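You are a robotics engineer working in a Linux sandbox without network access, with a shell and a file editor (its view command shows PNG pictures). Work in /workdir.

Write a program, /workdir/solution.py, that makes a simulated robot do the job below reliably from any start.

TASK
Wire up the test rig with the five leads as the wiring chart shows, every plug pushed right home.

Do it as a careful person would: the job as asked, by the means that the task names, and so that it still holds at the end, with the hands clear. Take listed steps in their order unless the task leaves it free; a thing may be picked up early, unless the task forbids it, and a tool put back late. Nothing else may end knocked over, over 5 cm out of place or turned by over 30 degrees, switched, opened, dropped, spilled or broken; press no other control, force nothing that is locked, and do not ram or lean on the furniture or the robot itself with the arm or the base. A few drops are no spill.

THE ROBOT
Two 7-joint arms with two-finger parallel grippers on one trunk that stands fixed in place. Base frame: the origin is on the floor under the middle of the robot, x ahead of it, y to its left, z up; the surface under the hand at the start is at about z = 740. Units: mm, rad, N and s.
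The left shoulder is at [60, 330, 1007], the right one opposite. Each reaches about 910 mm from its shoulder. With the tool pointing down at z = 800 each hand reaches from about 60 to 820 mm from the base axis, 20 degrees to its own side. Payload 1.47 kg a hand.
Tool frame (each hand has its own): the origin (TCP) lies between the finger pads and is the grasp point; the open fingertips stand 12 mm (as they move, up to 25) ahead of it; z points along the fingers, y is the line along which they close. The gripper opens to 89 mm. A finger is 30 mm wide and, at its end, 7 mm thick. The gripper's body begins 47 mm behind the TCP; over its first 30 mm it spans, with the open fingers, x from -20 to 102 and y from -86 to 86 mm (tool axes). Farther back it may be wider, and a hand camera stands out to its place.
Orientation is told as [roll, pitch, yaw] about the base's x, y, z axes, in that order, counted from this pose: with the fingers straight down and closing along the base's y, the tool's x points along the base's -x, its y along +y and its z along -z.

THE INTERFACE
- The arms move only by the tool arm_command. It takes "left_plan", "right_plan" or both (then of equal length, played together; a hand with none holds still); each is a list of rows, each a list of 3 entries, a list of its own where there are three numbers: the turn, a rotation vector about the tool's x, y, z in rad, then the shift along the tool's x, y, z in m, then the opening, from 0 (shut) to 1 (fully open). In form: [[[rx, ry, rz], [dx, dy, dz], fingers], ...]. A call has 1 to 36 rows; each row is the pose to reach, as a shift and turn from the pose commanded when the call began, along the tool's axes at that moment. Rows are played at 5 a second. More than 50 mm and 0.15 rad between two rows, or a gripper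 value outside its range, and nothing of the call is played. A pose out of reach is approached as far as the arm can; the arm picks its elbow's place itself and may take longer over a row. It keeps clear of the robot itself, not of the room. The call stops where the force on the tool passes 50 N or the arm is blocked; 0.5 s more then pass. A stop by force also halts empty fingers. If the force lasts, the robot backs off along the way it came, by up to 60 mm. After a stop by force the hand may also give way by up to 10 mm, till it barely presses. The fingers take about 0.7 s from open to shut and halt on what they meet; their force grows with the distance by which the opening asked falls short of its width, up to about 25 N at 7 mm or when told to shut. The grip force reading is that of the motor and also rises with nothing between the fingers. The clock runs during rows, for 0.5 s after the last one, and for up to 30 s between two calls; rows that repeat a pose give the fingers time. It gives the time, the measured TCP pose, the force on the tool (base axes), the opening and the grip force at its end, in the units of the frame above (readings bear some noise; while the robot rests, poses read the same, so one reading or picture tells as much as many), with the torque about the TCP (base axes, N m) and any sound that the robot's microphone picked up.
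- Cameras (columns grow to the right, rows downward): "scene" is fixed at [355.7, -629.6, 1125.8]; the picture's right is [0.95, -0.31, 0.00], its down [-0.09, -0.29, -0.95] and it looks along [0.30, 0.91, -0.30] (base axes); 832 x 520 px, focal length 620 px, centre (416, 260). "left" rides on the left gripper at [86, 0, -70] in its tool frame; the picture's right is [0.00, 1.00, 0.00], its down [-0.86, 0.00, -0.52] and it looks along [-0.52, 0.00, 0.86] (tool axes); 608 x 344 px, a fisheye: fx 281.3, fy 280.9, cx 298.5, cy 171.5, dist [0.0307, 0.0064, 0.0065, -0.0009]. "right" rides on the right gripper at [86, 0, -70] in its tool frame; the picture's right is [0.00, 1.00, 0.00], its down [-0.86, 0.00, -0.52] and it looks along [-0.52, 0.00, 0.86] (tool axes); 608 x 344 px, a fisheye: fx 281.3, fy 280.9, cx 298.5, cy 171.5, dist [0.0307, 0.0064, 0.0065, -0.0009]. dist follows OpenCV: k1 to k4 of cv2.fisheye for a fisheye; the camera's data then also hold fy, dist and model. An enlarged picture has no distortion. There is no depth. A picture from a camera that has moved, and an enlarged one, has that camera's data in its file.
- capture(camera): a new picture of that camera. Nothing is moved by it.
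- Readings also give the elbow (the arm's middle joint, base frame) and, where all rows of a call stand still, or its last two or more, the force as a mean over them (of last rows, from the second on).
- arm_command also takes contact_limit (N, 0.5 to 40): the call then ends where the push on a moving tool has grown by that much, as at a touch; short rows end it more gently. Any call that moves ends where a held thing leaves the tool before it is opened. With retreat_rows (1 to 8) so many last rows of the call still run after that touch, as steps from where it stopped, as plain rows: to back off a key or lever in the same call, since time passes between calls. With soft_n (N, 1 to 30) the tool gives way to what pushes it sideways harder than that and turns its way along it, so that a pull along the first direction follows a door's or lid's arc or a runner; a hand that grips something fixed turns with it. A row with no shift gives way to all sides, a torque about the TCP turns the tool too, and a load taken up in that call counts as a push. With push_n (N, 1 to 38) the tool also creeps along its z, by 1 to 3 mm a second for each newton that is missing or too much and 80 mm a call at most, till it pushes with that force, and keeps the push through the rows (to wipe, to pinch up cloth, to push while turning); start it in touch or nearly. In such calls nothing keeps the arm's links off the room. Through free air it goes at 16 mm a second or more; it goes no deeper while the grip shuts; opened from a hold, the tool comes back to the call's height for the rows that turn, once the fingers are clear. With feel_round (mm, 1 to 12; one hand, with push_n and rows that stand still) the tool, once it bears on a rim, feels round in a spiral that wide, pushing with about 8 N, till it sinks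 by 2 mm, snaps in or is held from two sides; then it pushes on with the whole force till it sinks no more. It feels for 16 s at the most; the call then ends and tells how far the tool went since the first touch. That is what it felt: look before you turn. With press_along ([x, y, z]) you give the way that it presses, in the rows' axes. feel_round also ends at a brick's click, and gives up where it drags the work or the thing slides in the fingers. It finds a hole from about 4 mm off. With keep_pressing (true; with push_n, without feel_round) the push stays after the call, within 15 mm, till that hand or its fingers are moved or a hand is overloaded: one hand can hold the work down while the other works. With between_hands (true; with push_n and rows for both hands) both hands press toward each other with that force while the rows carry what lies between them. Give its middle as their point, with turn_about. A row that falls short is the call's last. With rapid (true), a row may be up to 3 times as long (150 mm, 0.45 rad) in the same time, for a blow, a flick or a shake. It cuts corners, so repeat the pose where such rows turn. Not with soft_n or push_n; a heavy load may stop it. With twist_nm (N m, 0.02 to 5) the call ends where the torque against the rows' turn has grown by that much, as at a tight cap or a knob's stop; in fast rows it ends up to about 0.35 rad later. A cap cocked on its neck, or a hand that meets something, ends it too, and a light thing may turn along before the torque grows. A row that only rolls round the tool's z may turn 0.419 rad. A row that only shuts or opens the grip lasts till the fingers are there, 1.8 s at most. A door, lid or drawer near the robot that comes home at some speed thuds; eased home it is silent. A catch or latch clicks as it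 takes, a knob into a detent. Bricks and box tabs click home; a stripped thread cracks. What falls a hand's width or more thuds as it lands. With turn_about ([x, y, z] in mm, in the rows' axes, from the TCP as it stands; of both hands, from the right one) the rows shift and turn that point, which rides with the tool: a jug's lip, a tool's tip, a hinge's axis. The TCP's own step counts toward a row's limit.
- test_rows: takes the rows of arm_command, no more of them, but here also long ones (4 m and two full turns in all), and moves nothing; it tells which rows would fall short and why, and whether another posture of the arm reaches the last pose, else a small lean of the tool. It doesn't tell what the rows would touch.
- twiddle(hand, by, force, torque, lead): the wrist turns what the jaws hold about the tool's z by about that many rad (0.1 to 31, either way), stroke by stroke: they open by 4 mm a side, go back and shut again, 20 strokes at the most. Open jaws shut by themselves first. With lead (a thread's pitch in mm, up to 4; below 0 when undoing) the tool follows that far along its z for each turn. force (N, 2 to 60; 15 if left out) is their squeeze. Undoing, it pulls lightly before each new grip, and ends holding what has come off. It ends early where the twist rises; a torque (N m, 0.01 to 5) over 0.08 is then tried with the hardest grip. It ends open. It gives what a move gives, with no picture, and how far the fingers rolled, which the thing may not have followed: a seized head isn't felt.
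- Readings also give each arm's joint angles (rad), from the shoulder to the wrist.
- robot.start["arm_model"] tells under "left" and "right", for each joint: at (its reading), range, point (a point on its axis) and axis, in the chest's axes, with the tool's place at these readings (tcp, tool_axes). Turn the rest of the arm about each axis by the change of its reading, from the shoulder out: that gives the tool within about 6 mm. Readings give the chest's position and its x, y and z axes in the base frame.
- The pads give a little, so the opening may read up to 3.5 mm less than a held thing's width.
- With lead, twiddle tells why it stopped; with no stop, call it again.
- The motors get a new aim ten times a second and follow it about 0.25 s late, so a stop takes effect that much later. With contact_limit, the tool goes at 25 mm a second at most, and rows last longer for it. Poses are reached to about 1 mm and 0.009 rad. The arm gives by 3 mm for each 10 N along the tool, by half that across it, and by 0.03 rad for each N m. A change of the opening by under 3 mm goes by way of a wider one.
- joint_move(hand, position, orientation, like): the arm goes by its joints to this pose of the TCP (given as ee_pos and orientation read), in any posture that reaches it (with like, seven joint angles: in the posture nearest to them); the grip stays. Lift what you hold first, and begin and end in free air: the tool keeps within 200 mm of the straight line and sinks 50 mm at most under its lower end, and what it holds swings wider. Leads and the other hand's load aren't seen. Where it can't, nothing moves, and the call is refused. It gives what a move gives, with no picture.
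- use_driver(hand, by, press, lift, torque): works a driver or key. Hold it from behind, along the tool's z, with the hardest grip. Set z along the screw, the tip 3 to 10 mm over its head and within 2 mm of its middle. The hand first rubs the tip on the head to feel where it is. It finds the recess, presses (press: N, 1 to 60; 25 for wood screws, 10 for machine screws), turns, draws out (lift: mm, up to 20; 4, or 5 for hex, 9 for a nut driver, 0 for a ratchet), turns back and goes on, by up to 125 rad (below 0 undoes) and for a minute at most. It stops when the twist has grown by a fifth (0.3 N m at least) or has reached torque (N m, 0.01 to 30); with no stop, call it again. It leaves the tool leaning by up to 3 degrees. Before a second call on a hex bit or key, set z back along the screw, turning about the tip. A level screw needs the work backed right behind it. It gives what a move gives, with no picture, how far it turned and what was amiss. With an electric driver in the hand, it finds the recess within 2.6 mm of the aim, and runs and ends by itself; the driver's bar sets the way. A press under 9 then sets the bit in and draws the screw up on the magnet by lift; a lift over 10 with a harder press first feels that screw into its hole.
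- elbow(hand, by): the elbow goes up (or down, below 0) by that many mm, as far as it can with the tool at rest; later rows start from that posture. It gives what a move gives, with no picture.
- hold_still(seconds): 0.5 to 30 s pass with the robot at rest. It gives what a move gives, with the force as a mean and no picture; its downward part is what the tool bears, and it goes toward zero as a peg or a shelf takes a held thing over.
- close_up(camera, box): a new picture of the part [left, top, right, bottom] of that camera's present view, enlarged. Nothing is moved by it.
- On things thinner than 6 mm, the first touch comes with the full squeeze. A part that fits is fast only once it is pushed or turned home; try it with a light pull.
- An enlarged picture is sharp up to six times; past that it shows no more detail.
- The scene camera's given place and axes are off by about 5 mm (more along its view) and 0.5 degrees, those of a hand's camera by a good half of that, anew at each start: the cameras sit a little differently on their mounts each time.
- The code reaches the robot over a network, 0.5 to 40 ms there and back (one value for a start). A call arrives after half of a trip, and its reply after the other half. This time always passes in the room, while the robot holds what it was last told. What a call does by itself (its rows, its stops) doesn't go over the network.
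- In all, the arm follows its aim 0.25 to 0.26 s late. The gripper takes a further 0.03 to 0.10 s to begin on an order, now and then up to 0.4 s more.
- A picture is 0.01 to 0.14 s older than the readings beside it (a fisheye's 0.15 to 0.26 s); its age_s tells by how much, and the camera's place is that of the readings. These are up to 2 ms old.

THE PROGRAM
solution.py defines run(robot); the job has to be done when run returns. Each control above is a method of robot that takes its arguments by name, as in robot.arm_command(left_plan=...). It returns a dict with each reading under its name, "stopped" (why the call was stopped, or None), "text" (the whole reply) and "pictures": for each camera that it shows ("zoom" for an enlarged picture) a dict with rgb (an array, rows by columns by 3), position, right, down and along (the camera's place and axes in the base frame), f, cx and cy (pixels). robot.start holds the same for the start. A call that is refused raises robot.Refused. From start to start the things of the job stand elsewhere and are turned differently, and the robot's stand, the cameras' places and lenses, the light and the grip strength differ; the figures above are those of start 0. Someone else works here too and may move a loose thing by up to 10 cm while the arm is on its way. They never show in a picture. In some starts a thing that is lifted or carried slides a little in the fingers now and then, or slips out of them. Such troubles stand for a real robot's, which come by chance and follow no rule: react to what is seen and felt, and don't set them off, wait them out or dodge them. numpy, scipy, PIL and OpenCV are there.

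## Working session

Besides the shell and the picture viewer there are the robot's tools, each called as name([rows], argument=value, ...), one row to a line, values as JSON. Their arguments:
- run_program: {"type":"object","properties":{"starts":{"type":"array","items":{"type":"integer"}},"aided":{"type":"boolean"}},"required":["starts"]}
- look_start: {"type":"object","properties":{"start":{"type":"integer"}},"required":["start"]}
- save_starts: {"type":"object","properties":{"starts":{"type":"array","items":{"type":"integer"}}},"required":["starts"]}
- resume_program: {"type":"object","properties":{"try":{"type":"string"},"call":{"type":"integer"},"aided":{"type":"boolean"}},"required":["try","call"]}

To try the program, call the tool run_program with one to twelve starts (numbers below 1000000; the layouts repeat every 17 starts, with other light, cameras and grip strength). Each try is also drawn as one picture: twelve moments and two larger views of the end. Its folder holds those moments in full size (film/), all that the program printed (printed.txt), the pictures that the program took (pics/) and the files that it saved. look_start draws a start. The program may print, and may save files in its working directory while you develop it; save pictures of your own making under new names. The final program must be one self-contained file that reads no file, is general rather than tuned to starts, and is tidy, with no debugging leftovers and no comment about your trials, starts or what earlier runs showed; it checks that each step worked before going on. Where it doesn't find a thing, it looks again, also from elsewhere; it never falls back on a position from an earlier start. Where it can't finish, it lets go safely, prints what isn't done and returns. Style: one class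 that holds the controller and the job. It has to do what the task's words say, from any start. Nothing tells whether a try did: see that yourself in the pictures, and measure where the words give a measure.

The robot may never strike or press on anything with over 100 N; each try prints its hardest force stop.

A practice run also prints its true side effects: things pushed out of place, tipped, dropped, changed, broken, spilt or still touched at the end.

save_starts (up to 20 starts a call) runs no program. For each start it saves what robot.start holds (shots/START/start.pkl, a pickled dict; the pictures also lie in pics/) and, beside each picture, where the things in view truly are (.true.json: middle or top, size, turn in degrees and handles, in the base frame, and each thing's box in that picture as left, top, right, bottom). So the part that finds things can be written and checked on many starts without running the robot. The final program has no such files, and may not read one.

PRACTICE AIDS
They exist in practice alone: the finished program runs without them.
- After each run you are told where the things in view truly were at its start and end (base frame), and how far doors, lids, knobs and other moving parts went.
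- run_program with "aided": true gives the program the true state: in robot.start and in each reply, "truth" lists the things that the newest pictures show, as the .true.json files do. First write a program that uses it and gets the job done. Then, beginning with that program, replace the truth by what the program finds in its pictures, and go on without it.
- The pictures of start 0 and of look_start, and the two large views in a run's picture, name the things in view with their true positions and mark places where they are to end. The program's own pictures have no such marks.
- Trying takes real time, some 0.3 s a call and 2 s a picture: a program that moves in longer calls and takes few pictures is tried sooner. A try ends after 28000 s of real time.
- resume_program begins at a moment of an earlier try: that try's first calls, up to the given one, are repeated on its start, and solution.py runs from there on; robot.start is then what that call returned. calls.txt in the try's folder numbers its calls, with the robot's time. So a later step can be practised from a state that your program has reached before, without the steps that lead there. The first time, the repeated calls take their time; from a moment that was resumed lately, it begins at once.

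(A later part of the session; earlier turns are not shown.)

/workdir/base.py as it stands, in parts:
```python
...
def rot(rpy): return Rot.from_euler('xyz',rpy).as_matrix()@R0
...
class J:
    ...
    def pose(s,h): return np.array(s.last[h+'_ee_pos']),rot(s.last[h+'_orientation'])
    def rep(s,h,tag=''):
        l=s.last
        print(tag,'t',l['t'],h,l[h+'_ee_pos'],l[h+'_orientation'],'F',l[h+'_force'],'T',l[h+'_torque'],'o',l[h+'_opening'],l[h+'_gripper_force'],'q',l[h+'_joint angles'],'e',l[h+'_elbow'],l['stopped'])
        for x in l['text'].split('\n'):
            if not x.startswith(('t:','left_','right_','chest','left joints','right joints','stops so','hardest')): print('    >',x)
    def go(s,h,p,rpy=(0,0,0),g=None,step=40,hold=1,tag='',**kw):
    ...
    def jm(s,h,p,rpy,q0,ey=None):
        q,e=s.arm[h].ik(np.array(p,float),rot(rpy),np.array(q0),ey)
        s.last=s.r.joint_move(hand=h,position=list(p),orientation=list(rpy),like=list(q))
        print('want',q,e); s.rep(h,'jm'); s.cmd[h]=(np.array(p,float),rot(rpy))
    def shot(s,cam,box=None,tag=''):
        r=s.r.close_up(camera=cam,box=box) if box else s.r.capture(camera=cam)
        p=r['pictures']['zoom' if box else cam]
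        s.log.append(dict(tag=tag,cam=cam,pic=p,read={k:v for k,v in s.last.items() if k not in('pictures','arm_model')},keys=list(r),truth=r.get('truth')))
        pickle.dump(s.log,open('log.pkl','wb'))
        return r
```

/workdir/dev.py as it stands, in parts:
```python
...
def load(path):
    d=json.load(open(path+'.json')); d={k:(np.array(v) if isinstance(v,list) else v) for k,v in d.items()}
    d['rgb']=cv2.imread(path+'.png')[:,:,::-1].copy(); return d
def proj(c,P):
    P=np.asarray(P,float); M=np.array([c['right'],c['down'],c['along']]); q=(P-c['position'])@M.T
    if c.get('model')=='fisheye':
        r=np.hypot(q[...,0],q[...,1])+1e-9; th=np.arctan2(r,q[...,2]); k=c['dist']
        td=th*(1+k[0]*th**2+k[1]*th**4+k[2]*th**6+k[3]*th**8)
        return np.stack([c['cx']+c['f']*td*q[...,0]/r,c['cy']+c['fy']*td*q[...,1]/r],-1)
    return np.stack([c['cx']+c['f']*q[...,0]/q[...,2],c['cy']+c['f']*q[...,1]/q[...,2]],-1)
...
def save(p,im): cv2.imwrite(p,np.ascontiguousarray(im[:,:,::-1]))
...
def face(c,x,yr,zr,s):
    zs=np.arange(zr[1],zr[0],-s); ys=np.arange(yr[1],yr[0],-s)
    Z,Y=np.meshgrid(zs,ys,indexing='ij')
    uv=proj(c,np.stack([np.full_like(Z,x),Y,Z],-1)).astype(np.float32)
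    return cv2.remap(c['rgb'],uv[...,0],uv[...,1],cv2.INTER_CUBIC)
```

View /workdir/tmp/a.png

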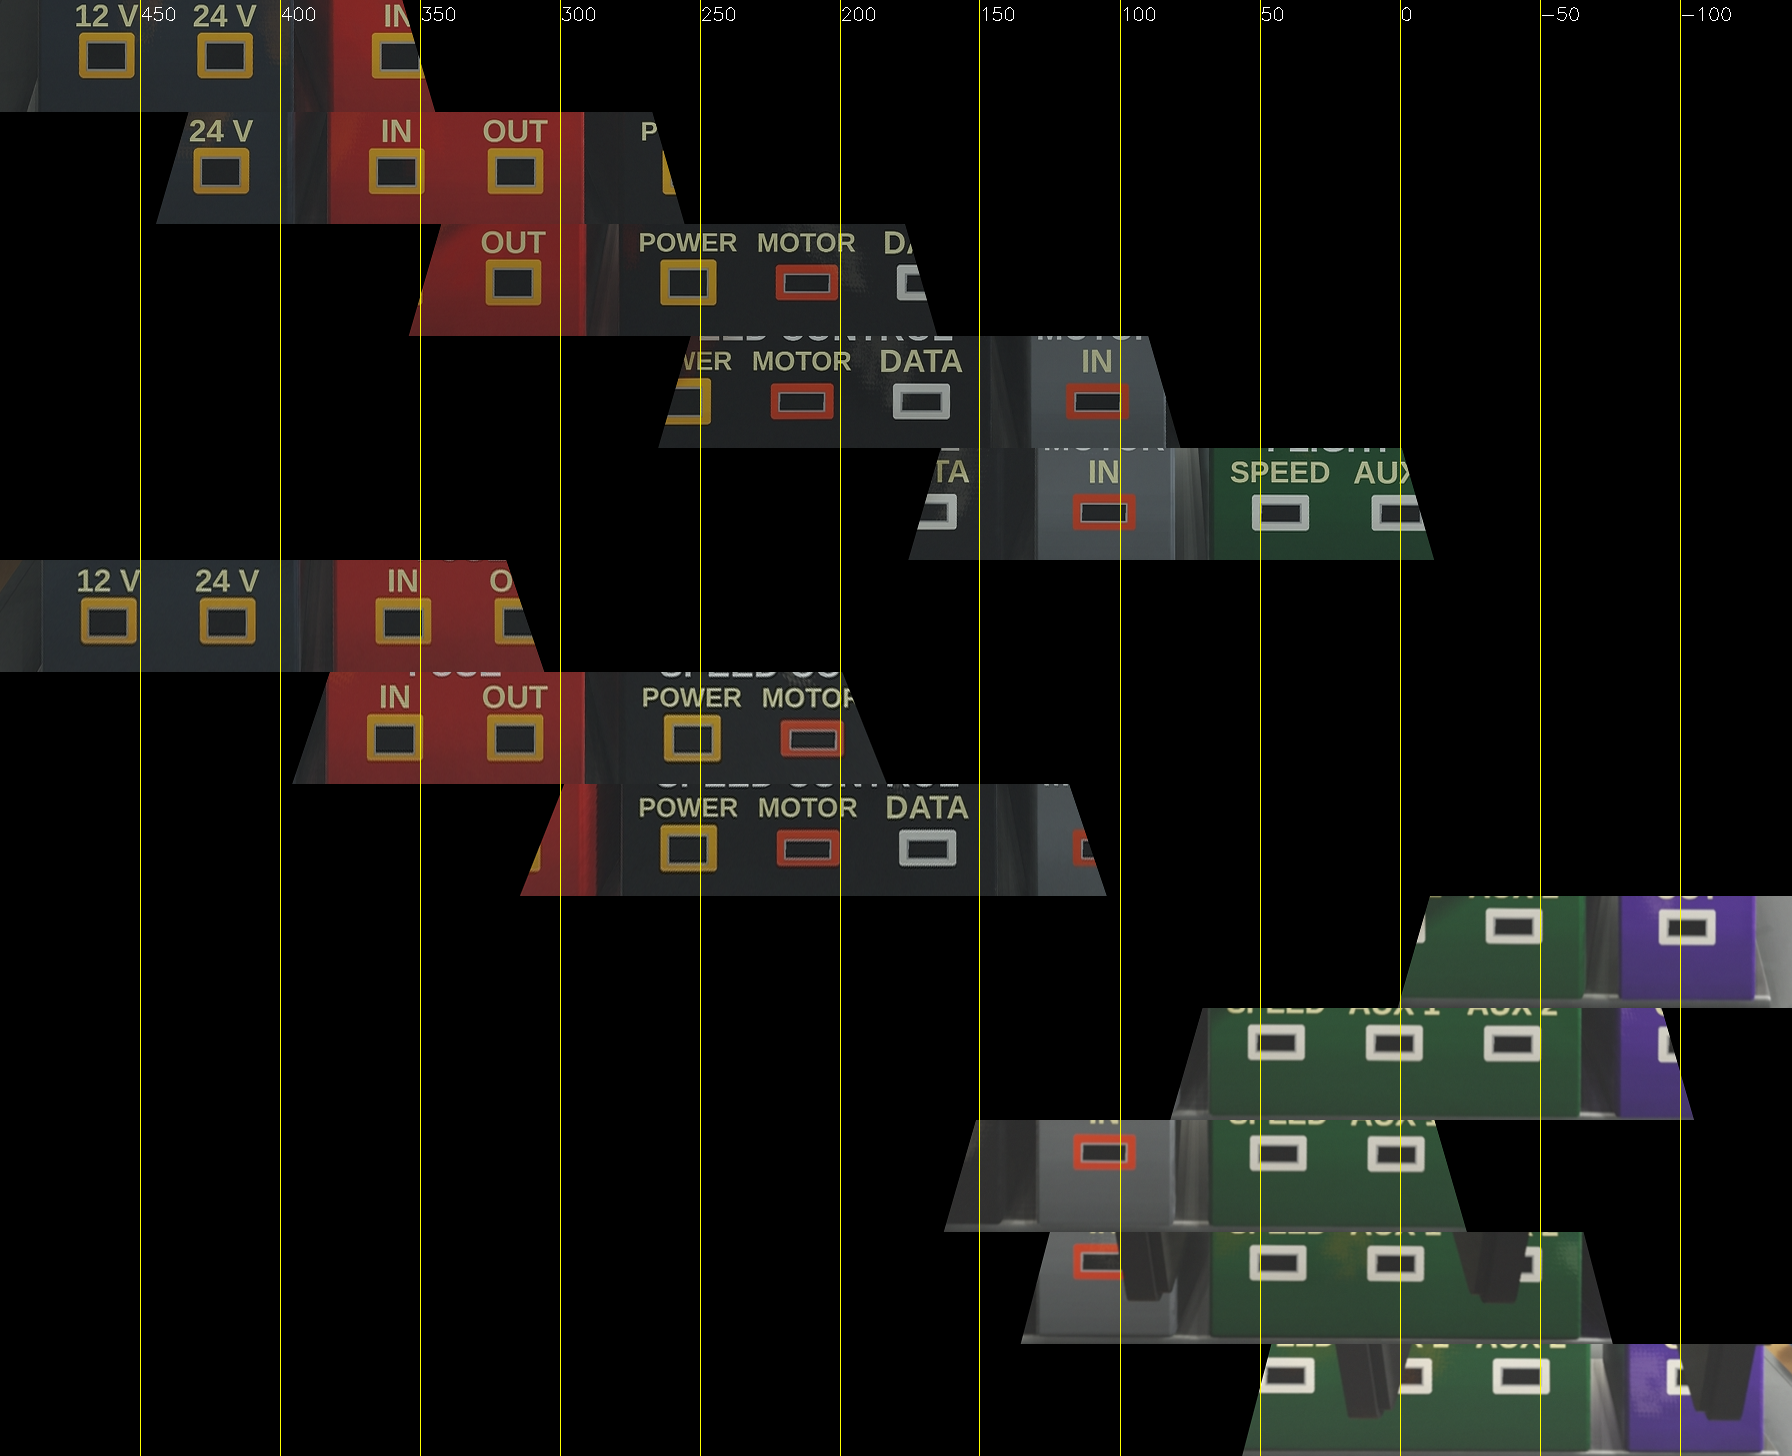

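```bash
cd /workdir; cat > ba0.py <<'E'
from dev import *
from scipy.optimize import least_squares
from scipy.ndimage import gaussian_filter1d
np.set_printoptions(precision=2,suppress=True,linewidth=170)
L=pickle.load(open('runs/004_start0/log.pkl','rb'))
Y=np.array([462,420,358,316,254,212,170,107,44,2,-40,-103.])
K='yyyyyowowwww'
SZ={'y':(20,16.3),'o':(22.4,12.8),'w':(20.3,12.8)}
obs=[]
s=0.1
for vi,e in enumerate(L):
    if e['cam']=='scene' or e['tag'] or 'dist' in e['pic']: continue
    c=e['pic']; z0=768 if e['cam']=='left' else 778
    for k in range(12):
        w,h=SZ[K[k]]
        uv=proj(c,[[701,Y[k]+a*(w/2+3),z0+b*(h/2+3)] for a in(-1,1) for b in(-1,1)])
        if uv.min()<0 or uv.max()>607: continue
        im=face(c,701,(Y[k]-20,Y[k]+20),(z0-16,z0+16),s).astype(np.float32)
        r,g,b=im[...,0],im[...,1],im[...,2]
        m={'y':g-b*0.5,'o':r-b,'w':np.minimum(r,np.minimum(g,b))}[K[k]]
        T=np.zeros((int(h/s)+30,int(w/s)+30),np.float32); T[15:-15,15:-15]=1; T[15+28:-15-28,15+28:-15-28]=0
        res=cv2.matchTemplate(m,T,cv2.TM_CCOEFF_NORMED); _,sc,_,loc=cv2.minMaxLoc(res)
        cx=loc[0]+T.shape[1]/2-0.5; cy=loc[1]+T.shape[0]/2-0.5
        def edge(prof,p0,sg):
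            d=gaussian_filter1d(prof,1.5,order=1)*sg; i0=int(round(p0)); seg=d[i0-10:i0+11]; i=seg.argmax()
            ww=np.maximum(seg-0.4*seg.max(),0); return i0-10+(ww*np.arange(21)).sum()/ww.sum(),seg.max()
        px=m[int(cy-h/s*0.3):int(cy+h/s*0.3)].mean(0); py=m[:,int(cx-w/s*0.3):int(cx+w/s*0.3)].mean(1)
        try: (x0,a0),(x1,a1),(y0,a2),(y1,a3)=edge(px,cx-w/s/2,1),edge(px,cx+w/s/2,-1),edge(py,cy-h/s/2,1),edge(py,cy+h/s/2,-1)
        except Exception: continue
        if sc<0.85: continue
        yy=Y[k]+20-(x0+x1)/2*s; zz=z0+16-(y0+y1)/2*s
        pts=proj(c,[[701,yy,zz],[701,Y[k]+20-x0*s,zz],[701,Y[k]+20-x1*s,zz],[701,yy,z0+16-y0*s],[701,yy,z0+16-y1*s]])
        obs.append((vi,k,pts)); print(vi,k,round(sc,2),np.array([yy,zz,(x1-x0)*s,(y1-y0)*s]))
pickle.dump(obs,open('tmp/obs0.pkl','wb'))
E
python3 ba0.py; cat > ba1.py <<'E'
from dev import *
from scipy.optimize import least_squares
np.set_printoptions(precision=2,suppress=True,linewidth=170)
L=pickle.load(open('runs/004_start0/log.pkl','rb')); obs=pickle.load(open('tmp/obs0.pkl','rb'))
Y=np.array([462,420,358,316,254,212,170,107,44,2,-40,-103.])
def corr(c,d):
    M=np.array([c['right'],c['down'],c['along']]); c=dict(c)
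    c['position']=c['position']+d[:3]@M
    M2=Rot.from_rotvec(d[3:6]*0.01).as_matrix()@M; c['right'],c['down'],c['along']=M2
    c['f']=c['f']*(1+0.01*d[6])
    return c
for fs in [1e-3,1]:
  def f(x,show=False):
    r=[]
    for vi,k,pts in obs:
        d=x[:7] if L[vi]['cam']=='left' else x[7:14]
        c=corr(L[vi]['pic'],d)
        P=np.array([x[14]+x[15]*(Y[k]-200)/100,x[17+k],x[16]])
        e=(proj(c,P)-pts[0])/c['f']*np.linalg.norm(P-c['position']); r+=list(e/0.05)
        if show: print(vi,k,e,end=' | ')
    for d in (x[:7],x[7:14]): r+=list(d[:3]/4)+list(d[3:6]/0.6)+[d[6]/fs]
    return np.array(r)
  o=least_squares(f,np.r_[np.zeros(14),701,0,768,Y]); x=o.x
  print(x[:7],x[7:14],x[14:17],x[17:],-np.diff(x[17:]),np.sqrt(np.mean(o.fun[:-14]**2))*0.05); f(x,True); print()
E
python3 ba1.py
```

```text
1 0 0.9 [462.02 770.4   19.81  16.28]
1 1 0.9 [419.79 770.36  19.8   16.28]
2 1 0.9 [421.12 769.18  19.92  16.37]
2 2 0.91 [358.46 769.04  19.86  16.31]
2 3 0.91 [316.06 769.09  19.86  16.35]
3 3 0.91 [316.79 769.31  19.85  16.38]
3 4 0.92 [254.31 769.32  20.02  16.31]
3 5 0.93 [212.   769.31  22.26  12.69]
4 5 0.93 [213.68 766.89  22.46  12.81]
4 6 0.9 [171.07 766.8   20.37  12.74]
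4 7 0.93 [108.2  766.86  22.43  12.74]
5 7 0.93 [105.81 767.33  22.46  12.82]
5 8 0.9 [ 42.84 767.04  20.44  12.81]
6 7 0.94 [107.12 768.79  22.22  12.68]
7 5 0.93 [212.92 769.86  22.19  12.55]
8 3 0.91 [316.48 769.82  19.76  16.18]
9 1 0.9 [421.22 770.13  19.79  16.17]
9 2 0.9 [358.95 770.12  19.72  16.18]
10 0 0.86 [461.28 768.51  19.87  16.4 ]
10 1 0.87 [418.85 768.46  19.91  16.4 ]
10 2 0.88 [356.1  768.39  19.91  16.41]
11 2 0.88 [359.07 766.81  20.08  16.59]
11 3 0.89 [316.18 766.71  20.09  16.58]
11 4 0.89 [252.9  766.57  20.24  16.56]
11 5 0.87 [210.07 766.41  22.56  12.95]
12 4 0.89 [254.2  767.27  20.17  16.55]
12 5 0.89 [211.52 767.27  22.46  12.92]
12 6 0.88 [168.85 767.37  20.43  12.87]
18 10 0.86 [-40.57 779.39  20.24  12.65]
18 11 0.86 [-102.41  779.02   20.29   12.66]
19 8 0.87 [ 44.32 777.91  20.37  12.72]
19 9 0.87 [  2.17 777.73  20.37  12.79]
19 10 0.87 [-40.   777.47  20.39  12.73]
20 7 0.91 [105.68 778.72  22.18  12.46]
20 8 0.87 [ 43.64 778.3   20.33  12.65]
20 9 0.87 [  1.55 778.02  20.37  12.68]
21 8 0.87 [ 43.72 779.11  20.31  12.69]
21 9 0.87 [  1.71 778.89  20.32  12.71]
22 10 0.87 [-43.13 778.63  20.36  12.75]
[ 0.68  9.29 -1.83 -1.31 -0.   -0.72  0.  ] [-4.44  0.59  2.3  -1.18 -2.82  0.42  0.  ] [702.36   0.67 776.  ] [ 462.72  421.13  358.76  316.84  254.72  213.13  171.35  107.78   45.12    3.54  -39.66 -101.33] [41.59 62.37 41.93 62.12 41.58 41.79 63.56 62.66 41.58 43.2  61.67] 0.5928413840404517
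1 0 [-0.13 -0.5 ] | 1 1 [ 0.61 -0.37] | 2 1 [-0.67 -0.17] | 2 2 [-0.43  0.09] | 2 3 [-0.16  0.14] | 3 3 [-0.5  -0.67] | 3 4 [-0.39 -0.51] | 3 5 [ 0.05 -0.42] | 4 5 [-0.7   0.66] | 4 6 [-0.5  0.8] | 4 7 [-2.41  0.97] | 5 7 [ 1.6  -0.06] | 5 8 [0.82 0.3 ] | 6 7 [0.11 0.44] | 7 5 [-0.22 -0.32] | 8 3 [-0.03 -0.07] | 9 1 [-0.54 -0.14] | 9 2 [-0.64  0.13] | 10 0 [0.04 0.37] | 10 1 [0.54 0.48] | 10 2 [0.43 0.45] | 11 2 [ 0.38 -0.39] | 11 3 [ 0.63 -0.28] | 11 4 [0.49 0.01] | 11 5 [0.66 0.17] | 12 4 [ 0.03 -0.41] | 12 5 [ 0.4  -0.34] | 12 6 [ 0.6  -0.38] | 18 10 [-0.52 -0.73] | 18 11 [ 0.   -1.05] | 19 8 [-0.54  0.81] | 19 9 [0.35 0.5 ] | 19 10 [-1.03  0.29] | 20 7 [0.82 0.38] | 20 8 [0.29 0.08] | 20 9 [ 0.02 -0.13] | 21 8 [-0.56 -0.19] | 21 9 [-0.36 -0.04] | 22 10 [1.55 0.06] | 
[  1.33   8.52 -21.01  -0.94   0.29  -0.7    9.65] [-4.63  0.48  1.49 -1.27 -2.84  0.41  0.89] [702.88   0.69 775.18] [ 462.58  421.06  358.78  316.73  254.63  213.18  171.37  107.68   44.99    3.43  -39.78 -101.45] [41.52 62.28 42.05 62.1  41.45 41.81 63.69 62.69 41.56 43.21 61.67] 0.5786451229245704
1 0 [-0.29 -0.51] | 1 1 [ 0.61 -0.39] | 2 1 [-0.79 -0.18] | 2 2 [-0.41  0.07] | 2 3 [-0.15  0.12] | 3 3 [-0.67 -0.69] | 3 4 [-0.44 -0.54] | 3 5 [ 0.26 -0.45] | 4 5 [-0.77  0.65] | 4 6 [-0.46  0.79] | 4 7 [-2.18  0.94] | 5 7 [ 1.44 -0.08] | 5 8 [0.84 0.26] | 6 7 [-0.    0.43] | 7 5 [-0.1  -0.32] | 8 3 [ 0.04 -0.03] | 9 1 [-0.31 -0.07] | 9 2 [-0.74  0.14] | 10 0 [0.23 0.26] | 10 1 [0.44 0.42] | 10 2 [0.36 0.6 ] | 11 2 [ 0.54 -0.21] | 11 3 [ 0.75 -0.21] | 11 4 [ 0.43 -0.03] | 11 5 [0.37 0.07] | 12 4 [ 0.15 -0.47] | 12 5 [ 0.37 -0.32] | 12 6 [ 0.53 -0.24] | 18 10 [-0.52 -0.74] | 18 11 [ 0.   -1.06] | 19 8 [-0.56  0.81] | 19 9 [0.36 0.5 ] | 19 10 [-1.04  0.28] | 20 7 [0.84 0.39] | 20 8 [0.28 0.09] | 20 9 [ 0.03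 -0.12] | 21 8 [-0.55 -0.2 ] | 21 9 [-0.38 -0.04] | 22 10 [1.56 0.06] | 
```

```bash
cd /workdir; cat base.py > solution.py; cat >> solution.py <<'E'
def run(robot):
    j=J(robot)
    def st(h):
        for k in range(2):
            j.last=robot.hold_still(seconds=0.7); j.rep(h,'   still')
    j.go('right',[420,-300,1000])
    j.jm('left',[600,330,950],(0,-0.2,0),[0.8,0.5,-0.9,2,0.8,0.8,2.6],200)
    j.shot('left')
    for y in [440,350,260,170,80]:
        j.go('left',[660,y,871],(0,-0.3,0),g=0.6); st('left')
        j.shot('left',[188,50,408,270])
    for y in [120,210,300,390]:
        j.go('left',[640,y,840],(0,-0.45,0),g=0.6); st('left')
        j.shot('left',[188,30,408,250])
    for y,yaw in [(400,0.3),(300,-0.3),(200,0.3)]:
        j.go('left',[690,y,900],(0,-0.1,yaw),g=0.6); st('left')
        j.shot('left',[188,50,408,270])
    j.go('left',[560,200,900],(0,0,0),g=1.0)
    j.go('right',[300,-400,1150])
    j.shot('scene',[250,0,570,300],'open')
    j.go('left',[560,200,900],(0,0,0),g=0.3,hold=4)
    j.shot('scene',[250,0,570,300],'0.3')
    j.go('left',[560,200,900],(0,0,-1.2),g=0.3,hold=4)
    j.shot('scene',[250,0,570,300],'0.3')
    j.shot('scene',tag='x')
    j.go('left',[500,330,1000],(0,0,0),g=0.3)
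    j.shot('left',[218,184,378,344],'0.3')
    j.go('right',[500,-200,1000])
    for y in [-90,-10,70]:
        j.go('right',[660,y,871],(0,-0.3,0),g=0.6); st('right')
        j.shot('right',[188,50,408,270])
    for y in [30,-50]:
        j.go('right',[640,y,840],(0,-0.45,0),g=0.6); st('right')
        j.shot('right',[188,30,408,250])
E
```

```text
(no output)
```

run_program(starts=[0])

```text
start 0: the program ran to its end; ended at 90 s after 82 calls; force stops 0; side effects: none; picture: runs/005_start0/film.png
truly, at the start (base frame, mm): red power lead middle [555.0, 410.0, 743.0]; yellow power plug middle [639.0, 451.0, 746.0], turned -84.0 degrees; yellow power plug middle [646.0, 387.0, 746.0], turned -84.0 degrees; red power lead middle [528.0, 8.0, 743.0]; yellow power plug middle [594.0, 74.0, 746.0], turned -65.0 degrees; yellow power plug middle [621.0, 16.0, 746.0], turned -65.0 degrees; black motor lead middle [558.0, 320.0, 743.0]; orange motor plug middle [645.0, 349.0, 746.0], turned -92.0 degrees; orange motor plug middle [643.0, 285.0, 746.0], turned -92.0 degrees; blue signal lead middle [558.0, 205.0, 743.0]; white signal plug middle [648.0, 186.0, 746.0], turned -122.0 degrees; white signal plug middle [614.0, 132.0, 746.0], turned -122.0 degrees; blue signal lead middle [566.0, -148.0, 743.0]; white signal plug middle [640.0, -93.0, 746.0], turned -73.0 degrees; white signal plug middle [658.0, -154.0, 746.0], turned -73.0 degrees; flight controller middle [518.0, -260.0, 744.0], turned 0.0 degrees
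truly, at the end (base frame, mm): red power lead middle [555.0, 410.0, 743.0]; yellow power plug middle [639.0, 451.0, 746.0], turned -84.0 degrees; yellow power plug middle [646.0, 387.0, 746.0], turned -84.0 degrees; red power lead middle [528.0, 8.0, 743.0]; yellow power plug middle [594.0, 74.0, 746.0], turned -65.0 degrees; yellow power plug middle [621.0, 16.0, 746.0], turned -65.0 degrees; black motor lead middle [558.0, 320.0, 743.0]; orange motor plug middle [645.0, 349.0, 746.0], turned -92.0 degrees; orange motor plug middle [643.0, 285.0, 746.0], turned -92.0 degrees; blue signal lead middle [558.0, 205.0, 743.0]; white signal plug middle [648.0, 186.0, 746.0], turned -122.0 degrees; white signal plug middle [614.0, 132.0, 746.0], turned -122.0 degrees; blue signal lead middle [566.0, -148.0, 743.0]; white signal plug middle [640.0, -93.0, 746.0], turned -73.0 degrees; white signal plug middle [658.0, -154.0, 746.0], turned -73.0 degrees; propeller duct middle [630.0, -253.0, 753.0], turned -90.0 degrees
0.3, -0.2, -0.7] T [-0.02, 0.03, -0.01] o 52.7 0.0 q [0.88, 0.586, -0.552, 1.716, 0.271, 0.653, -2.892] e [207.2, -196.9, 1224.9] None
 t 77.3 right [661.5, -8.9, 869.9] [0.0, -0.3, 0.0] F [0.0, 0.0, 0.1] T [0.02, 0.02, 0.0] o 52.7 0.0 q [0.942, 0.712, -0.541, 1.511, 0.274, 0.749, -2.761] e [216.0, -163.9, 1198.7] None
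   still t 78.5 right [661.5, -9.2, 869.9] [0.0, -0.3, 0.0] F [0.5, -0.3, 0.4] T [0.02, -0.01, -0.01] o 52.7 0.1 q [0.942, 0.71, -0.541, 1.511, 0.276, 0.749, -2.761] e [216.0, -163.9, 1198.7] None
   still t 79.7 right [661.5, -9.2, 869.9] [0.0, -0.3, 0.0] F [-0.2, -0.3, -0.1] T [0.01, 0.01, -0.02] o 52.7 0.2 q [0.942, 0.71, -0.541, 1.511, 0.276, 0.749, -2.761] e [216.0, -163.9, 1198.7] None
 t 80.8 right [659.1, 71.8, 869.9] [-0.002, -0.3, 0.0] F [1.0, 0.4, -0.1] T [0.0, 0.01, 0.0] o 52.7 0.0 q [0.951, 0.864, -0.496, 1.227, 0.244, 0.881, -2.618] e [227.7, -137.3, 1162.9] None
   still t 82.0 right [659.0, 71.5, 869.9] [0.0, -0.3, 0.0] F [0.8, 0.0, -0.1] T [-0.02, -0.02, 0.04] o 52.7 0.0 q [0.951, 0.864, -0.496, 1.229, 0.246, 0.881, -2.618] e [227.7, -137.3, 1162.9] None
   still t 83.2 right [659.0, 71.5, 869.8] [0.0, -0.3, 0.0] F [0.7, -0.8, 0.2] T [0.04, -0.03, -0.02] o 52.7 0.0 q [0.951, 0.864, -0.496, 1.229, 0.246, 0.881, -2.618] e [227.7, -137.3, 1162.9] None
 t 84.4 right [640.3, 30.4, 839.8] [-0.002, -0.449, 0.004] F [-0.8, 0.3, 0.2] T [0.02, 0.01, -0.01] o 52.7 0.0 q [1.105, 0.744, -0.599, 1.658, 0.225, 0.489, -2.616] e [189.0, -135.6, 1191.7] None
   still t 85.6 right [640.0, 30.3, 839.8] [-0.002, -0.447, 0.004] F [-0.5, 0.0, 0.5] T [0.0, -0.01, -0.03] o 52.7 0.0 q [1.107, 0.742, -0.599, 1.66, 0.225, 0.489, -2.615] e [188.3, -138.9, 1192.5] None
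   still t 86.8 right [640.0, 30.3, 839.8] [-0.002, -0.447, 0.004] F [0.0, -0.1, 0.4] T [-0.01, 0.03, 0.01] o 52.7 0.0 q [1.107, 0.742, -0.599, 1.66, 0.225, 0.489, -2.615] e [188.3, -138.9, 1192.5] None
 t 88.0 right [639.7, -48.7, 839.3] [-0.002, -0.45, 0.0] F [-0.5, 0.1, -0.3] T [0.01, -0.01, 0.0] o 52.7 0.1 q [1.047, 0.616, -0.602, 1.876, 0.239, 0.363, -2.749] e [188.4, -167.8, 1221.0] None
   still t 89.2 right [639.8, -48.2, 839.3] [-0.002, -0.45, 0.0] F [-0.3, 0.0, 0.4] T [0.01, 0.02, 0.0] o 52.7 0.1 q [1.049, 0.616, -0.602, 1.874, 0.237, 0.365, -2.747] e [187.2, -167.3, 1219.9] None
   still t 90.4 right [639.8, -48.2, 839.3] [-0.002, -0.45, 0.0] F [0.6, -0.7, -0.7] T [-0.02, 0.0, -0.01] o 52.7 0.0 q [1.049, 0.616, -0.602, 1.874, 0.237, 0.365, -2.747] e [187.2, -167.3, 1219.9] None
```

```bash
cd /workdir; head -24 runs/005_start0/printed.txt | cut -c1-75; sed -i 's/004_start0/005_start0/' ba0.py ba1.py; python3 ba0.py; python3 ba1.py;  python3 - <<'E'
from dev import *
L=pickle.load(open('runs/005_start0/log.pkl','rb'))
ims=[e['pic']['rgb'] for e in L if e['cam']=='scene']
ims=[cv2.copyMakeBorder(i,0,520-i.shape[0],0,832-i.shape[1],0) for i in ims]
save('tmp/b.png',np.vstack([np.hstack(ims[:2]),np.hstack(ims[2:])]))
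E
```

```text
 t 2.2 right [419.9, -299.4, 997.6] [0.0, 0.0, 0.0] F [-0.6, 0.4, 1.5] T [-
want [ 1.26  0.53 -1.44  1.98  0.67  0.97  2.69] 6.263631914692128e-07
jm t 9.1 left [599.5, 330.0, 950.5] [0.0, -0.2, 0.003] F [0.5, 0.2, 0.1] T 
 t 10.6 left [659.4, 438.0, 870.1] [0.0, -0.3, -0.003] F [-0.1, 0.1, -0.1] 
   still t 11.8 left [659.4, 438.0, 870.1] [0.002, -0.302, -0.003] F [0.2, 
   still t 13.0 left [659.5, 438.0, 870.1] [0.002, -0.302, -0.003] F [-0.3,
 t 14.3 left [661.0, 348.6, 872.3] [0.002, -0.302, -0.003] F [0.6, -0.9, -0
   still t 15.5 left [661.0, 349.0, 872.4] [0.002, -0.302, -0.003] F [-0.9,
   still t 16.7 left [661.0, 349.0, 872.4] [0.002, -0.302, -0.003] F [0.2, 
 t 18.2 left [659.1, 258.5, 871.1] [0.002, -0.302, -0.003] F [0.0, 0.0, 0.0
   still t 19.4 left [659.2, 258.2, 871.2] [0.002, -0.302, -0.003] F [0.0, 
   still t 20.6 left [659.2, 258.3, 871.2] [0.002, -0.302, -0.003] F [0.1, 
 t 21.9 left [660.9, 169.5, 870.5] [0.002, -0.302, -0.003] F [-0.2, 0.3, 0.
   still t 23.1 left [660.9, 169.5, 870.4] [0.002, -0.302, -0.003] F [0.0, 
   still t 24.3 left [660.9, 169.6, 870.4] [0.002, -0.302, -0.003] F [-0.9,
 t 25.8 left [659.8, 80.6, 870.9] [0.002, -0.302, -0.003] F [0.4, 0.2, 0.4]
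   still t 27.0 left [659.8, 80.9, 870.9] [0.002, -0.302, -0.003] F [-0.2, 
   still t 28.2 left [659.8, 80.9, 870.9] [0.002, -0.302, -0.003] F [-0.5, 
 t 29.4 left [639.6, 121.0, 841.0] [0.0, -0.445, 0.004] F [1.3, -0.8, -0.2]
   still t 30.6 left [639.7, 120.7, 841.0] [0.0, -0.445, 0.004] F [0.5, 0.0
   still t 31.8 left [639.7, 120.7, 841.0] [0.0, -0.445, 0.004] F [0.3, -0.
 t 33.1 left [640.4, 212.5, 840.1] [-0.004, -0.453, 0.002] F [-0.8, -0.3, -
   still t 34.3 left [640.4, 212.3, 840.1] [-0.002, -0.453, 0.002] F [0.5, 
   still t 35.5 left [640.4, 212.2, 840.1] [-0.004, -0.453, 0.002] F [1.1, 
1 0 0.9 [461.72 769.1   19.89  16.35]
1 1 0.91 [419.34 769.03  19.87  16.25]
2 1 0.9 [420.32 769.07  19.89  16.34]
2 2 0.91 [357.73 769.06  19.83  16.37]
2 3 0.91 [315.36 769.01  19.84  16.35]
3 3 0.91 [316.1  768.78  19.89  16.36]
3 4 0.92 [253.45 768.74  20.08  16.33]
3 5 0.93 [211.02 768.67  22.34  12.76]
4 5 0.93 [211.91 769.22  22.33  12.67]
4 6 0.9 [169.54 769.12  20.27  12.7 ]
4 7 0.93 [107.03 769.08  22.32  12.75]
5 7 0.93 [108.1  768.88  22.37  12.76]
5 8 0.89 [ 45.48 768.82  20.29  12.7 ]
6 6 0.88 [169.89 769.95  20.17  12.53]
6 7 0.94 [107.63 769.93  22.23  12.67]
7 4 0.92 [253.73 769.97  19.95  16.1 ]
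7 5 0.94 [211.54 769.94  22.2   12.58]
7 6 0.89 [169.4  769.92  20.15  12.64]
8 2 0.88 [357.82 769.88  19.74  15.99]
8 3 0.91 [315.66 769.88  19.78  16.28]
8 4 0.92 [253.46 769.74  19.93  16.12]
9 0 0.9 [462.04 770.17  19.77  16.2 ]
9 1 0.9 [419.87 770.09  19.76  16.24]
9 2 0.91 [357.64 770.05  19.75  16.24]
10 0 0.86 [463.04 766.7   20.08  16.59]
10 1 0.87 [420.21 766.75  20.08  16.59]
10 2 0.88 [357.01 766.81  20.03  16.58]
11 2 0.87 [358.7  766.06  20.14  16.66]
11 3 0.89 [315.65 765.92  20.16  16.65]
11 4 0.89 [252.13 765.72  20.34  16.66]
11 5 0.87 [209.1  765.52  22.66  13.04]
12 4 0.89 [254.79 766.82  20.23  16.6 ]
12 5 0.88 [211.97 766.82  22.53  12.95]
12 6 0.88 [169.18 766.91  20.47  12.88]
18 10 0.86 [-40.46 778.23  20.33  12.64]
18 11 0.87 [-102.56  777.83   20.37   12.74]
19 8 0.87 [ 43.5  778.15  20.31  12.62]
19 9 0.87 [  1.43 777.9   20.37  12.69]
19 10 0.87 [-40.66 777.66  20.38  12.8 ]
20 7 0.92 [105.36 778.06  22.19  12.58]
20 8 0.87 [ 43.26 777.72  20.35  12.69]
20 9 0.87 [  1.14 777.45  20.4   12.78]
21 8 0.89 [ 43.52 777.52  20.43  12.79]
21 9 0.88 [  1.2  777.3   20.46  12.74]
22 9 0.88 [  1.72 777.73  20.42  12.78]
22 10 0.88 [-40.58 777.52  20.44  12.8 ]
22 11 0.88 [-103.09  777.22   20.5    12.86]
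[ 0.86 -0.18 -1.66  1.21  0.01  0.05 -0.  ] [ 2.87 -1.3   2.77 -1.51 -0.2   0.44  0.  ] [699.92   0.01 773.12] [462.49 420.47 358.48 316.43 254.42 212.39 170.44 108.56  46.68   4.68 -37.31 -99.28] [42.02 61.99 42.05 62.01 42.03 41.95 61.89 61.88 41.99 41.99 61.97] 0.07766801012410518
1 0 [ 0.16 -0.04] | 1 1 [ 0.12 -0.01] | 2 1 [ 0.01 -0.02] | 2 2 [-0.   -0.05] | 2 3 [-0.1  -0.04] | 3 3 [0.1  0.19] | 3 4 [0.08 0.18] | 3 5 [0.02 0.21] | 4 5 [ 0.04 -0.13] | 4 6 [ 0.06 -0.08] | 4 7 [ 0.09 -0.09] | 5 7 [-0.11  0.09] | 5 8 [-0.01  0.1 ] | 6 6 [-0.08 -0.05] | 6 7 [ 0.02 -0.05] | 7 4 [ 0.01 -0.02] | 7 5 [-0.01 -0.02] | 7 6 [ 0.01 -0.03] | 8 2 [0.05 0.07] | 8 3 [-0.02  0.04] | 8 4 [-0.11  0.14] | 9 0 [-0.17 -0.18] | 9 1 [-0.15 -0.12] | 9 2 [-0.14 -0.13] | 10 0 [0.02 0.02] | 10 1 [0.02 0.04] | 10 2 [-0.03  0.07] | 11 2 [0.1  0.03] | 11 3 [0.02 0.02] | 11 4 [-0.01 -0.02] | 11 5 [-0.08 -0.  ] | 12 4 [ 0.05 -0.07] | 12 5 [ 0.03 -0.02] | 12 6 [ 0.02 -0.02] | 18 10 [-0.07 -0.09] | 18 11 [ 0.04 -0.07] | 19 8 [-0.04 -0.02] | 19 9 [ 0.04 -0.03] | 19 10 [ 0.04 -0.04] | 20 7 [-0.01 -0.01] | 20 8 [ 0.1  -0.04] | 20 9 [ 0.04 -0.03] | 21 8 [-0.04  0.08] | 21 9 [-0.09  0.09] | 22 9 [0.01 0.04] | 22 10 [0.03 0.05] | 22 11 [-0.03  0.06] | 
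[ 0.75 -0.52  0.47  1.34 -0.04  0.05 -1.06] [ 2.88 -1.26 -0.13 -1.56 -0.19  0.44  1.51] [699.86   0.01 773.03] [462.5  420.47 358.48 316.43 254.43 212.37 170.44 108.56  46.68   4.69 -37.3  -99.28] [42.03 61.99 42.04 62.01 42.05 41.94 61.88 61.88 41.99 42.   61.98] 0.07492960635984676
1 0 [ 0.17 -0.04] | 1 1 [ 0.11 -0.02] | 2 1 [-0.   -0.03] | 2 2 [-0.   -0.06] | 2 3 [-0.09 -0.05] | 3 3 [0.1  0.19] | 3 4 [0.08 0.18] | 3 5 [-0.    0.21] | 4 5 [ 0.02 -0.13] | 4 6 [ 0.06 -0.09] | 4 7 [ 0.08 -0.1 ] | 5 7 [-0.1   0.09] | 5 8 [-0.01  0.09] | 6 6 [-0.07 -0.04] | 6 7 [ 0.03 -0.04] | 7 4 [ 0.04 -0.01] | 7 5 [-0.02 -0.01] | 7 6 [-0.02 -0.02] | 8 2 [0.07 0.08] | 8 3 [0.   0.05] | 8 4 [-0.13  0.15] | 9 0 [-0.13 -0.18] | 9 1 [-0.13 -0.12] | 9 2 [-0.15 -0.11] | 10 0 [-0.04  0.01] | 10 1 [0.01 0.04] | 10 2 [-0.01  0.07] | 11 2 [0.07 0.04] | 11 3 [-0.    0.02] | 11 4 [ 0.01 -0.03] | 11 5 [-0.03 -0.02] | 12 4 [ 0.01 -0.07] | 12 5 [ 0.02 -0.02] | 12 6 [ 0.04 -0.02] | 18 10 [-0.06 -0.08] | 18 11 [ 0.03 -0.07] | 19 8 [-0.03 -0.02] | 19 9 [ 0.05 -0.02] | 19 10 [ 0.04 -0.04] | 20 7 [-0.01 -0.01] | 20 8 [ 0.09 -0.03] | 20 9 [ 0.03 -0.02] | 21 8 [-0.05  0.07] | 21 9 [-0.08  0.09] | 22 9 [0.01 0.03] | 22 10 [0.02 0.04] | 22 11 [-0.03  0.05] | 
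```

View /workdir/tmp/b.png

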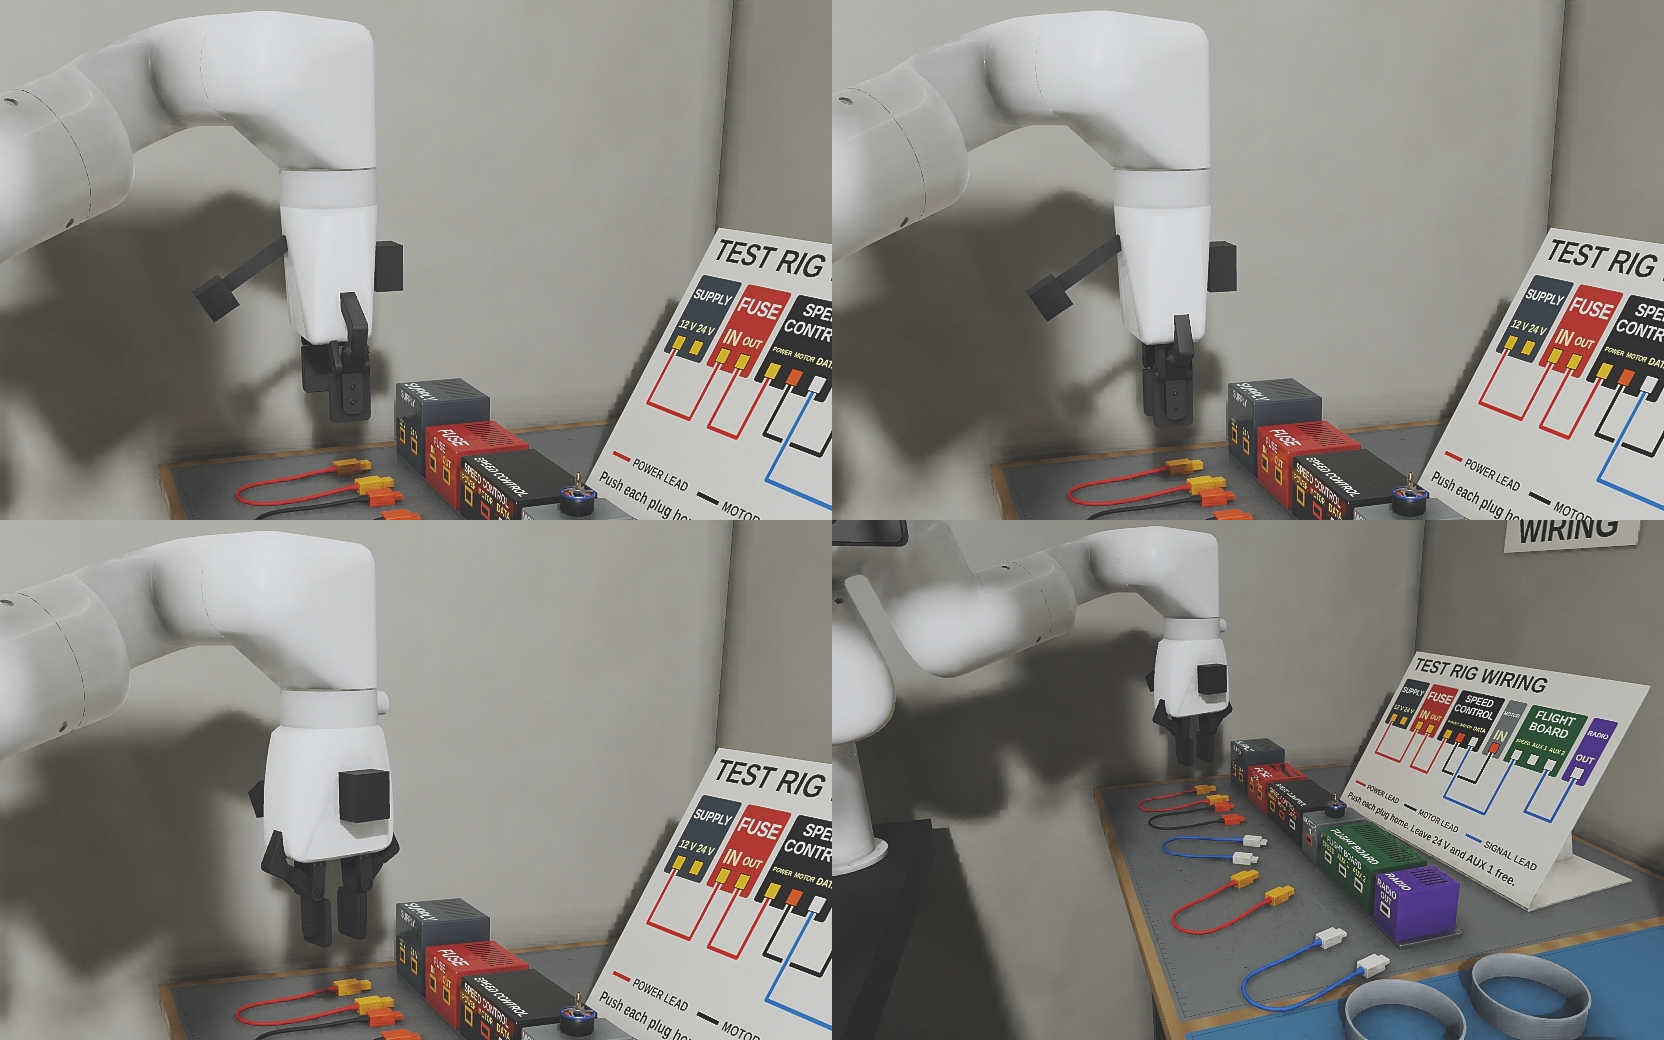

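```bash
cd /workdir; cat >> base.py <<'E'
    def fine(s,h,p,rpy,n=3):
        for k in range(n):
            e=np.array(p)-s.pose(h)[0]
            if np.abs(e).max()<0.25: break
            s.go(h,s.cmd[h][0]+e,rpy,hold=3,tag='fine')
E
cat base.py > solution.py; cat >> solution.py <<'E'
def run(robot):
    j=J(robot); ph=0.15; h='left'
    def truth():
        r=j.shot('scene',tag='sc'); print([(t['name'][:8],t['centre'],t.get('yaw'),t.get('tilt')) for t in r['truth']['things' ] if 'orange' in t['name']] if isinstance(r['truth'],dict) else [(t['name'][:8],t['centre'],t.get('yaw'),t.get('tilt')) for t in r['truth'] if 'orange' in t['name']])
    j.go('right',[300,-400,1150])
    j.jm('left',[600,300,900],(0,-ph,0),[0.8,0.5,-0.9,2,0.8,0.8,2.6],180)
    yaw=np.radians(-2); ax=np.array([np.cos(yaw),np.sin(yaw),0])
    tz=741.2+25*np.cos(ph)+15*np.sin(ph); zg=(tz-746)/np.cos(ph)
    R=rot((0,-ph,yaw)); G=np.array([643,285,746])-9.5*ax
    T=G-R[:,2]*zg
    j.go(h,T+[0,0,30],(0,-ph,yaw),g=0.36,hold=5); j.fine(h,T+[0,0,30],(0,-ph,yaw))
    j.shot(h,[218,90,378,250],'hover'); j.shot(h,tag='hover')
    j.go(h,j.cmd[h][0]-[0,0,30],(0,-ph,yaw),step=8,hold=5,contact_limit=6); j.fine(h,T,(0,-ph,yaw))
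    j.shot(h,[238,130,358,250],'down')
    j.go(h,j.cmd[h][0],(0,-ph,yaw),g=0,hold=4,tag='close')
    j.shot(h,[238,130,358,250],'closed')
    j.shot('scene',[330,250,450,325],'closed')
    j.go(h,j.cmd[h][0]+[0,0,27],(0,-ph,yaw),step=10,hold=5,tag='lift')
    j.shot(h,[238,130,358,250],'lift'); truth()
    R=rot((0,-ph,0)); S=np.array([700,211.5,773]); off=R[:,2]*zg+[27,0,0]
    T=S-off-[25,0,0]
    j.go(h,T,(0,-ph,0),step=15,hold=5,tag='front'); j.fine(h,T,(0,-ph,0))
    j.shot(h,[218,130,378,290],'front'); j.shot(h,tag='front'); truth()
    j.shot('scene',[330,250,500,360],'front')
    j.go(h,j.cmd[h][0]+[22,0,0],(0,-ph,0),step=6,hold=5,tag='near'); j.fine(h,T+[22,0,0],(0,-ph,0))
    j.shot(h,[238,130,358,250],'near')
    for k in range(22):
        j.go(h,j.cmd[h][0]+[1,0,0],(0,-ph,0),hold=2,tag='push')
        if j.last['left_force'][0]<-28: break
    j.shot(h,[238,130,358,250],'in'); truth()
    j.shot('scene',[400,260,500,330],'in')
E
```

```text
(no output)
```

run_program(starts=[0], aided=true)

```text
start 0: the program ran to its end; ended at 60 s after 54 calls; force stops 0; side effects: rg lead2 b is still touched; picture: runs/006_start0/film.png
truly, at the start (base frame, mm): red power lead middle [555.0, 410.0, 743.0]; yellow power plug middle [639.0, 451.0, 746.0], turned -84.0 degrees; yellow power plug middle [646.0, 387.0, 746.0], turned -84.0 degrees; red power lead middle [528.0, 8.0, 743.0]; yellow power plug middle [594.0, 74.0, 746.0], turned -65.0 degrees; yellow power plug middle [621.0, 16.0, 746.0], turned -65.0 degrees; black motor lead middle [558.0, 320.0, 743.0]; orange motor plug middle [645.0, 349.0, 746.0], turned -92.0 degrees; orange motor plug middle [643.0, 285.0, 746.0], turned -92.0 degrees; blue signal lead middle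 [558.0, 205.0, 743.0]; white signal plug middle [648.0, 186.0, 746.0], turned -122.0 degrees; white signal plug middle [614.0, 132.0, 746.0], turned -122.0 degrees; blue signal lead middle [566.0, -148.0, 743.0]; white signal plug middle [640.0, -93.0, 746.0], turned -73.0 degrees; white signal plug middle [658.0, -154.0, 746.0], turned -73.0 degrees; flight controller middle [518.0, -260.0, 744.0], turned 0.0 degrees
truly, at the end (base frame, mm): red power lead middle [555.0, 410.0, 743.0]; yellow power plug middle [639.0, 451.0, 746.0], turned -84.0 degrees; yellow power plug middle [646.0, 387.0, 746.0], turned -84.0 degrees; red power lead middle [528.0, 8.0, 743.0]; yellow power plug middle [594.0, 74.0, 746.0], turned -65.0 degrees; yellow power plug middle [621.0, 16.0, 746.0], turned -65.0 degrees; black motor lead middle [594.0, 250.0, 753.0]; orange motor plug middle [648.0, 343.0, 746.0], turned -51.0 degrees; orange motor plug middle [692.0, 211.0, 774.0], turned -90.0 degrees; blue signal lead middle [558.0, 205.0, 743.0]; white signal plug middle [648.0, 186.0, 746.0], turned -122.0 degrees; white signal plug middle [614.0, 132.0, 746.0], turned -122.0 degrees; blue signal lead middle [566.0, -148.0, 743.0]; white signal plug middle [640.0, -93.0, 746.0], turned -73.0 degrees; white signal plug middle [658.0, -154.0, 746.0], turned -73.0 degrees; wiring chart middle [966.0, 108.0, 873.0], turned -84.0 degrees
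 47.9 left [674.1, 211.2, 796.5] [-0.002, -0.141, -0.004] F [-11.5, -0.8, 4.4] T [-0.01, 0.14, -0.03] o 20.1 24.9 q [0.942, 0.93, -0.962, 1.642, 0.918, 0.913, 2.813] e [239.5, 150.9, 1160.4] None
push t 49.1 left [674.1, 211.3, 796.5] [-0.002, -0.141, -0.004] F [-10.1, -0.6, 4.4] T [-0.04, 0.13, -0.01] o 20.1 25.0 q [0.942, 0.93, -0.962, 1.642, 0.918, 0.913, 2.813] e [239.5, 150.9, 1160.4] None
push t 50.2 left [676.1, 211.1, 796.5] [-0.002, -0.143, -0.004] F [-8.6, -1.3, 3.8] T [0.01, 0.09, 0.0] o 20.1 24.7 q [0.939, 0.934, -0.96, 1.635, 0.918, 0.915, 2.815] e [243.4, 148.9, 1155.4] None
push t 51.3 left [676.9, 211.2, 796.5] [-0.003, -0.143, -0.004] F [-8.9, -1.1, 3.8] T [0.0, 0.1, -0.04] o 20.1 24.9 q [0.935, 0.935, -0.96, 1.63, 0.918, 0.916, 2.815] e [246.5, 152.6, 1157.2] None
    > heard: snap
push t 52.4 left [677.7, 211.4, 796.5] [-0.003, -0.143, -0.004] F [-9.4, 0.0, 3.9] T [-0.03, 0.07, -0.04] o 20.1 24.6 q [0.932, 0.937, -0.958, 1.627, 0.918, 0.918, 2.815] e [246.4, 151.9, 1153.1] None
push t 53.5 left [678.2, 211.4, 796.6] [-0.002, -0.14, -0.004] F [-11.9, -0.3, 5.0] T [-0.02, 0.13, 0.03] o 20.1 25.1 q [0.929, 0.939, -0.958, 1.62, 0.915, 0.923, 2.819] e [247.9, 148.5, 1158.3] None
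push t 54.6 left [678.2, 211.4, 796.6] [-0.002, -0.14, -0.004] F [-13.2, -0.7, 5.9] T [0.0, 0.16, 0.0] o 20.1 24.7 q [0.929, 0.941, -0.958, 1.618, 0.915, 0.925, 2.819] e [245.3, 152.3, 1154.2] None
push t 55.7 left [678.2, 211.3, 796.6] [-0.002, -0.138, -0.004] F [-17.5, 0.0, 7.3] T [0.05, 0.13, 0.02] o 20.1 25.0 q [0.927, 0.941, -0.958, 1.616, 0.913, 0.929, 2.82] e [245.3, 152.3, 1154.2] None
push t 56.9 left [678.4, 211.0, 796.5] [-0.002, -0.136, -0.002] F [-20.5, 1.2, 8.7] T [0.02, 0.19, 0.01] o 20.1 24.9 q [0.927, 0.942, -0.958, 1.613, 0.913, 0.93, 2.822] e [245.3, 152.3, 1154.2] None
push t 58.0 left [678.5, 211.1, 796.5] [-0.002, -0.133, -0.002] F [-22.6, 0.6, 9.1] T [0.0, 0.23, 0.03] o 20.1 24.5 q [0.923, 0.944, -0.956, 1.609, 0.909, 0.935, 2.824] e [246.9, 154.0, 1153.8] None
push t 59.1 left [678.8, 211.0, 796.2] [-0.002, -0.129, -0.002] F [-25.5, 0.6, 9.3] T [0.02, 0.28, 0.05] o 20.1 24.7 q [0.92, 0.946, -0.956, 1.602, 0.908, 0.941, 2.827] e [248.9, 151.6, 1155.6] None
push t 60.2 left [679.1, 211.1, 796.1] [-0.002, -0.126, 0.0] F [-27.8, 1.1, 10.4] T [0.0, 0.38, 0.03] o 20.1 25.1 q [0.916, 0.948, -0.955, 1.597, 0.906, 0.946, 2.831] e [248.5, 153.7, 1153.3] None
[('orange m', [648.0, 343.0, 746.0], -51.0, 90), ('orange m', [692.0, 211.0, 774.0], -90.0, 90)]
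```

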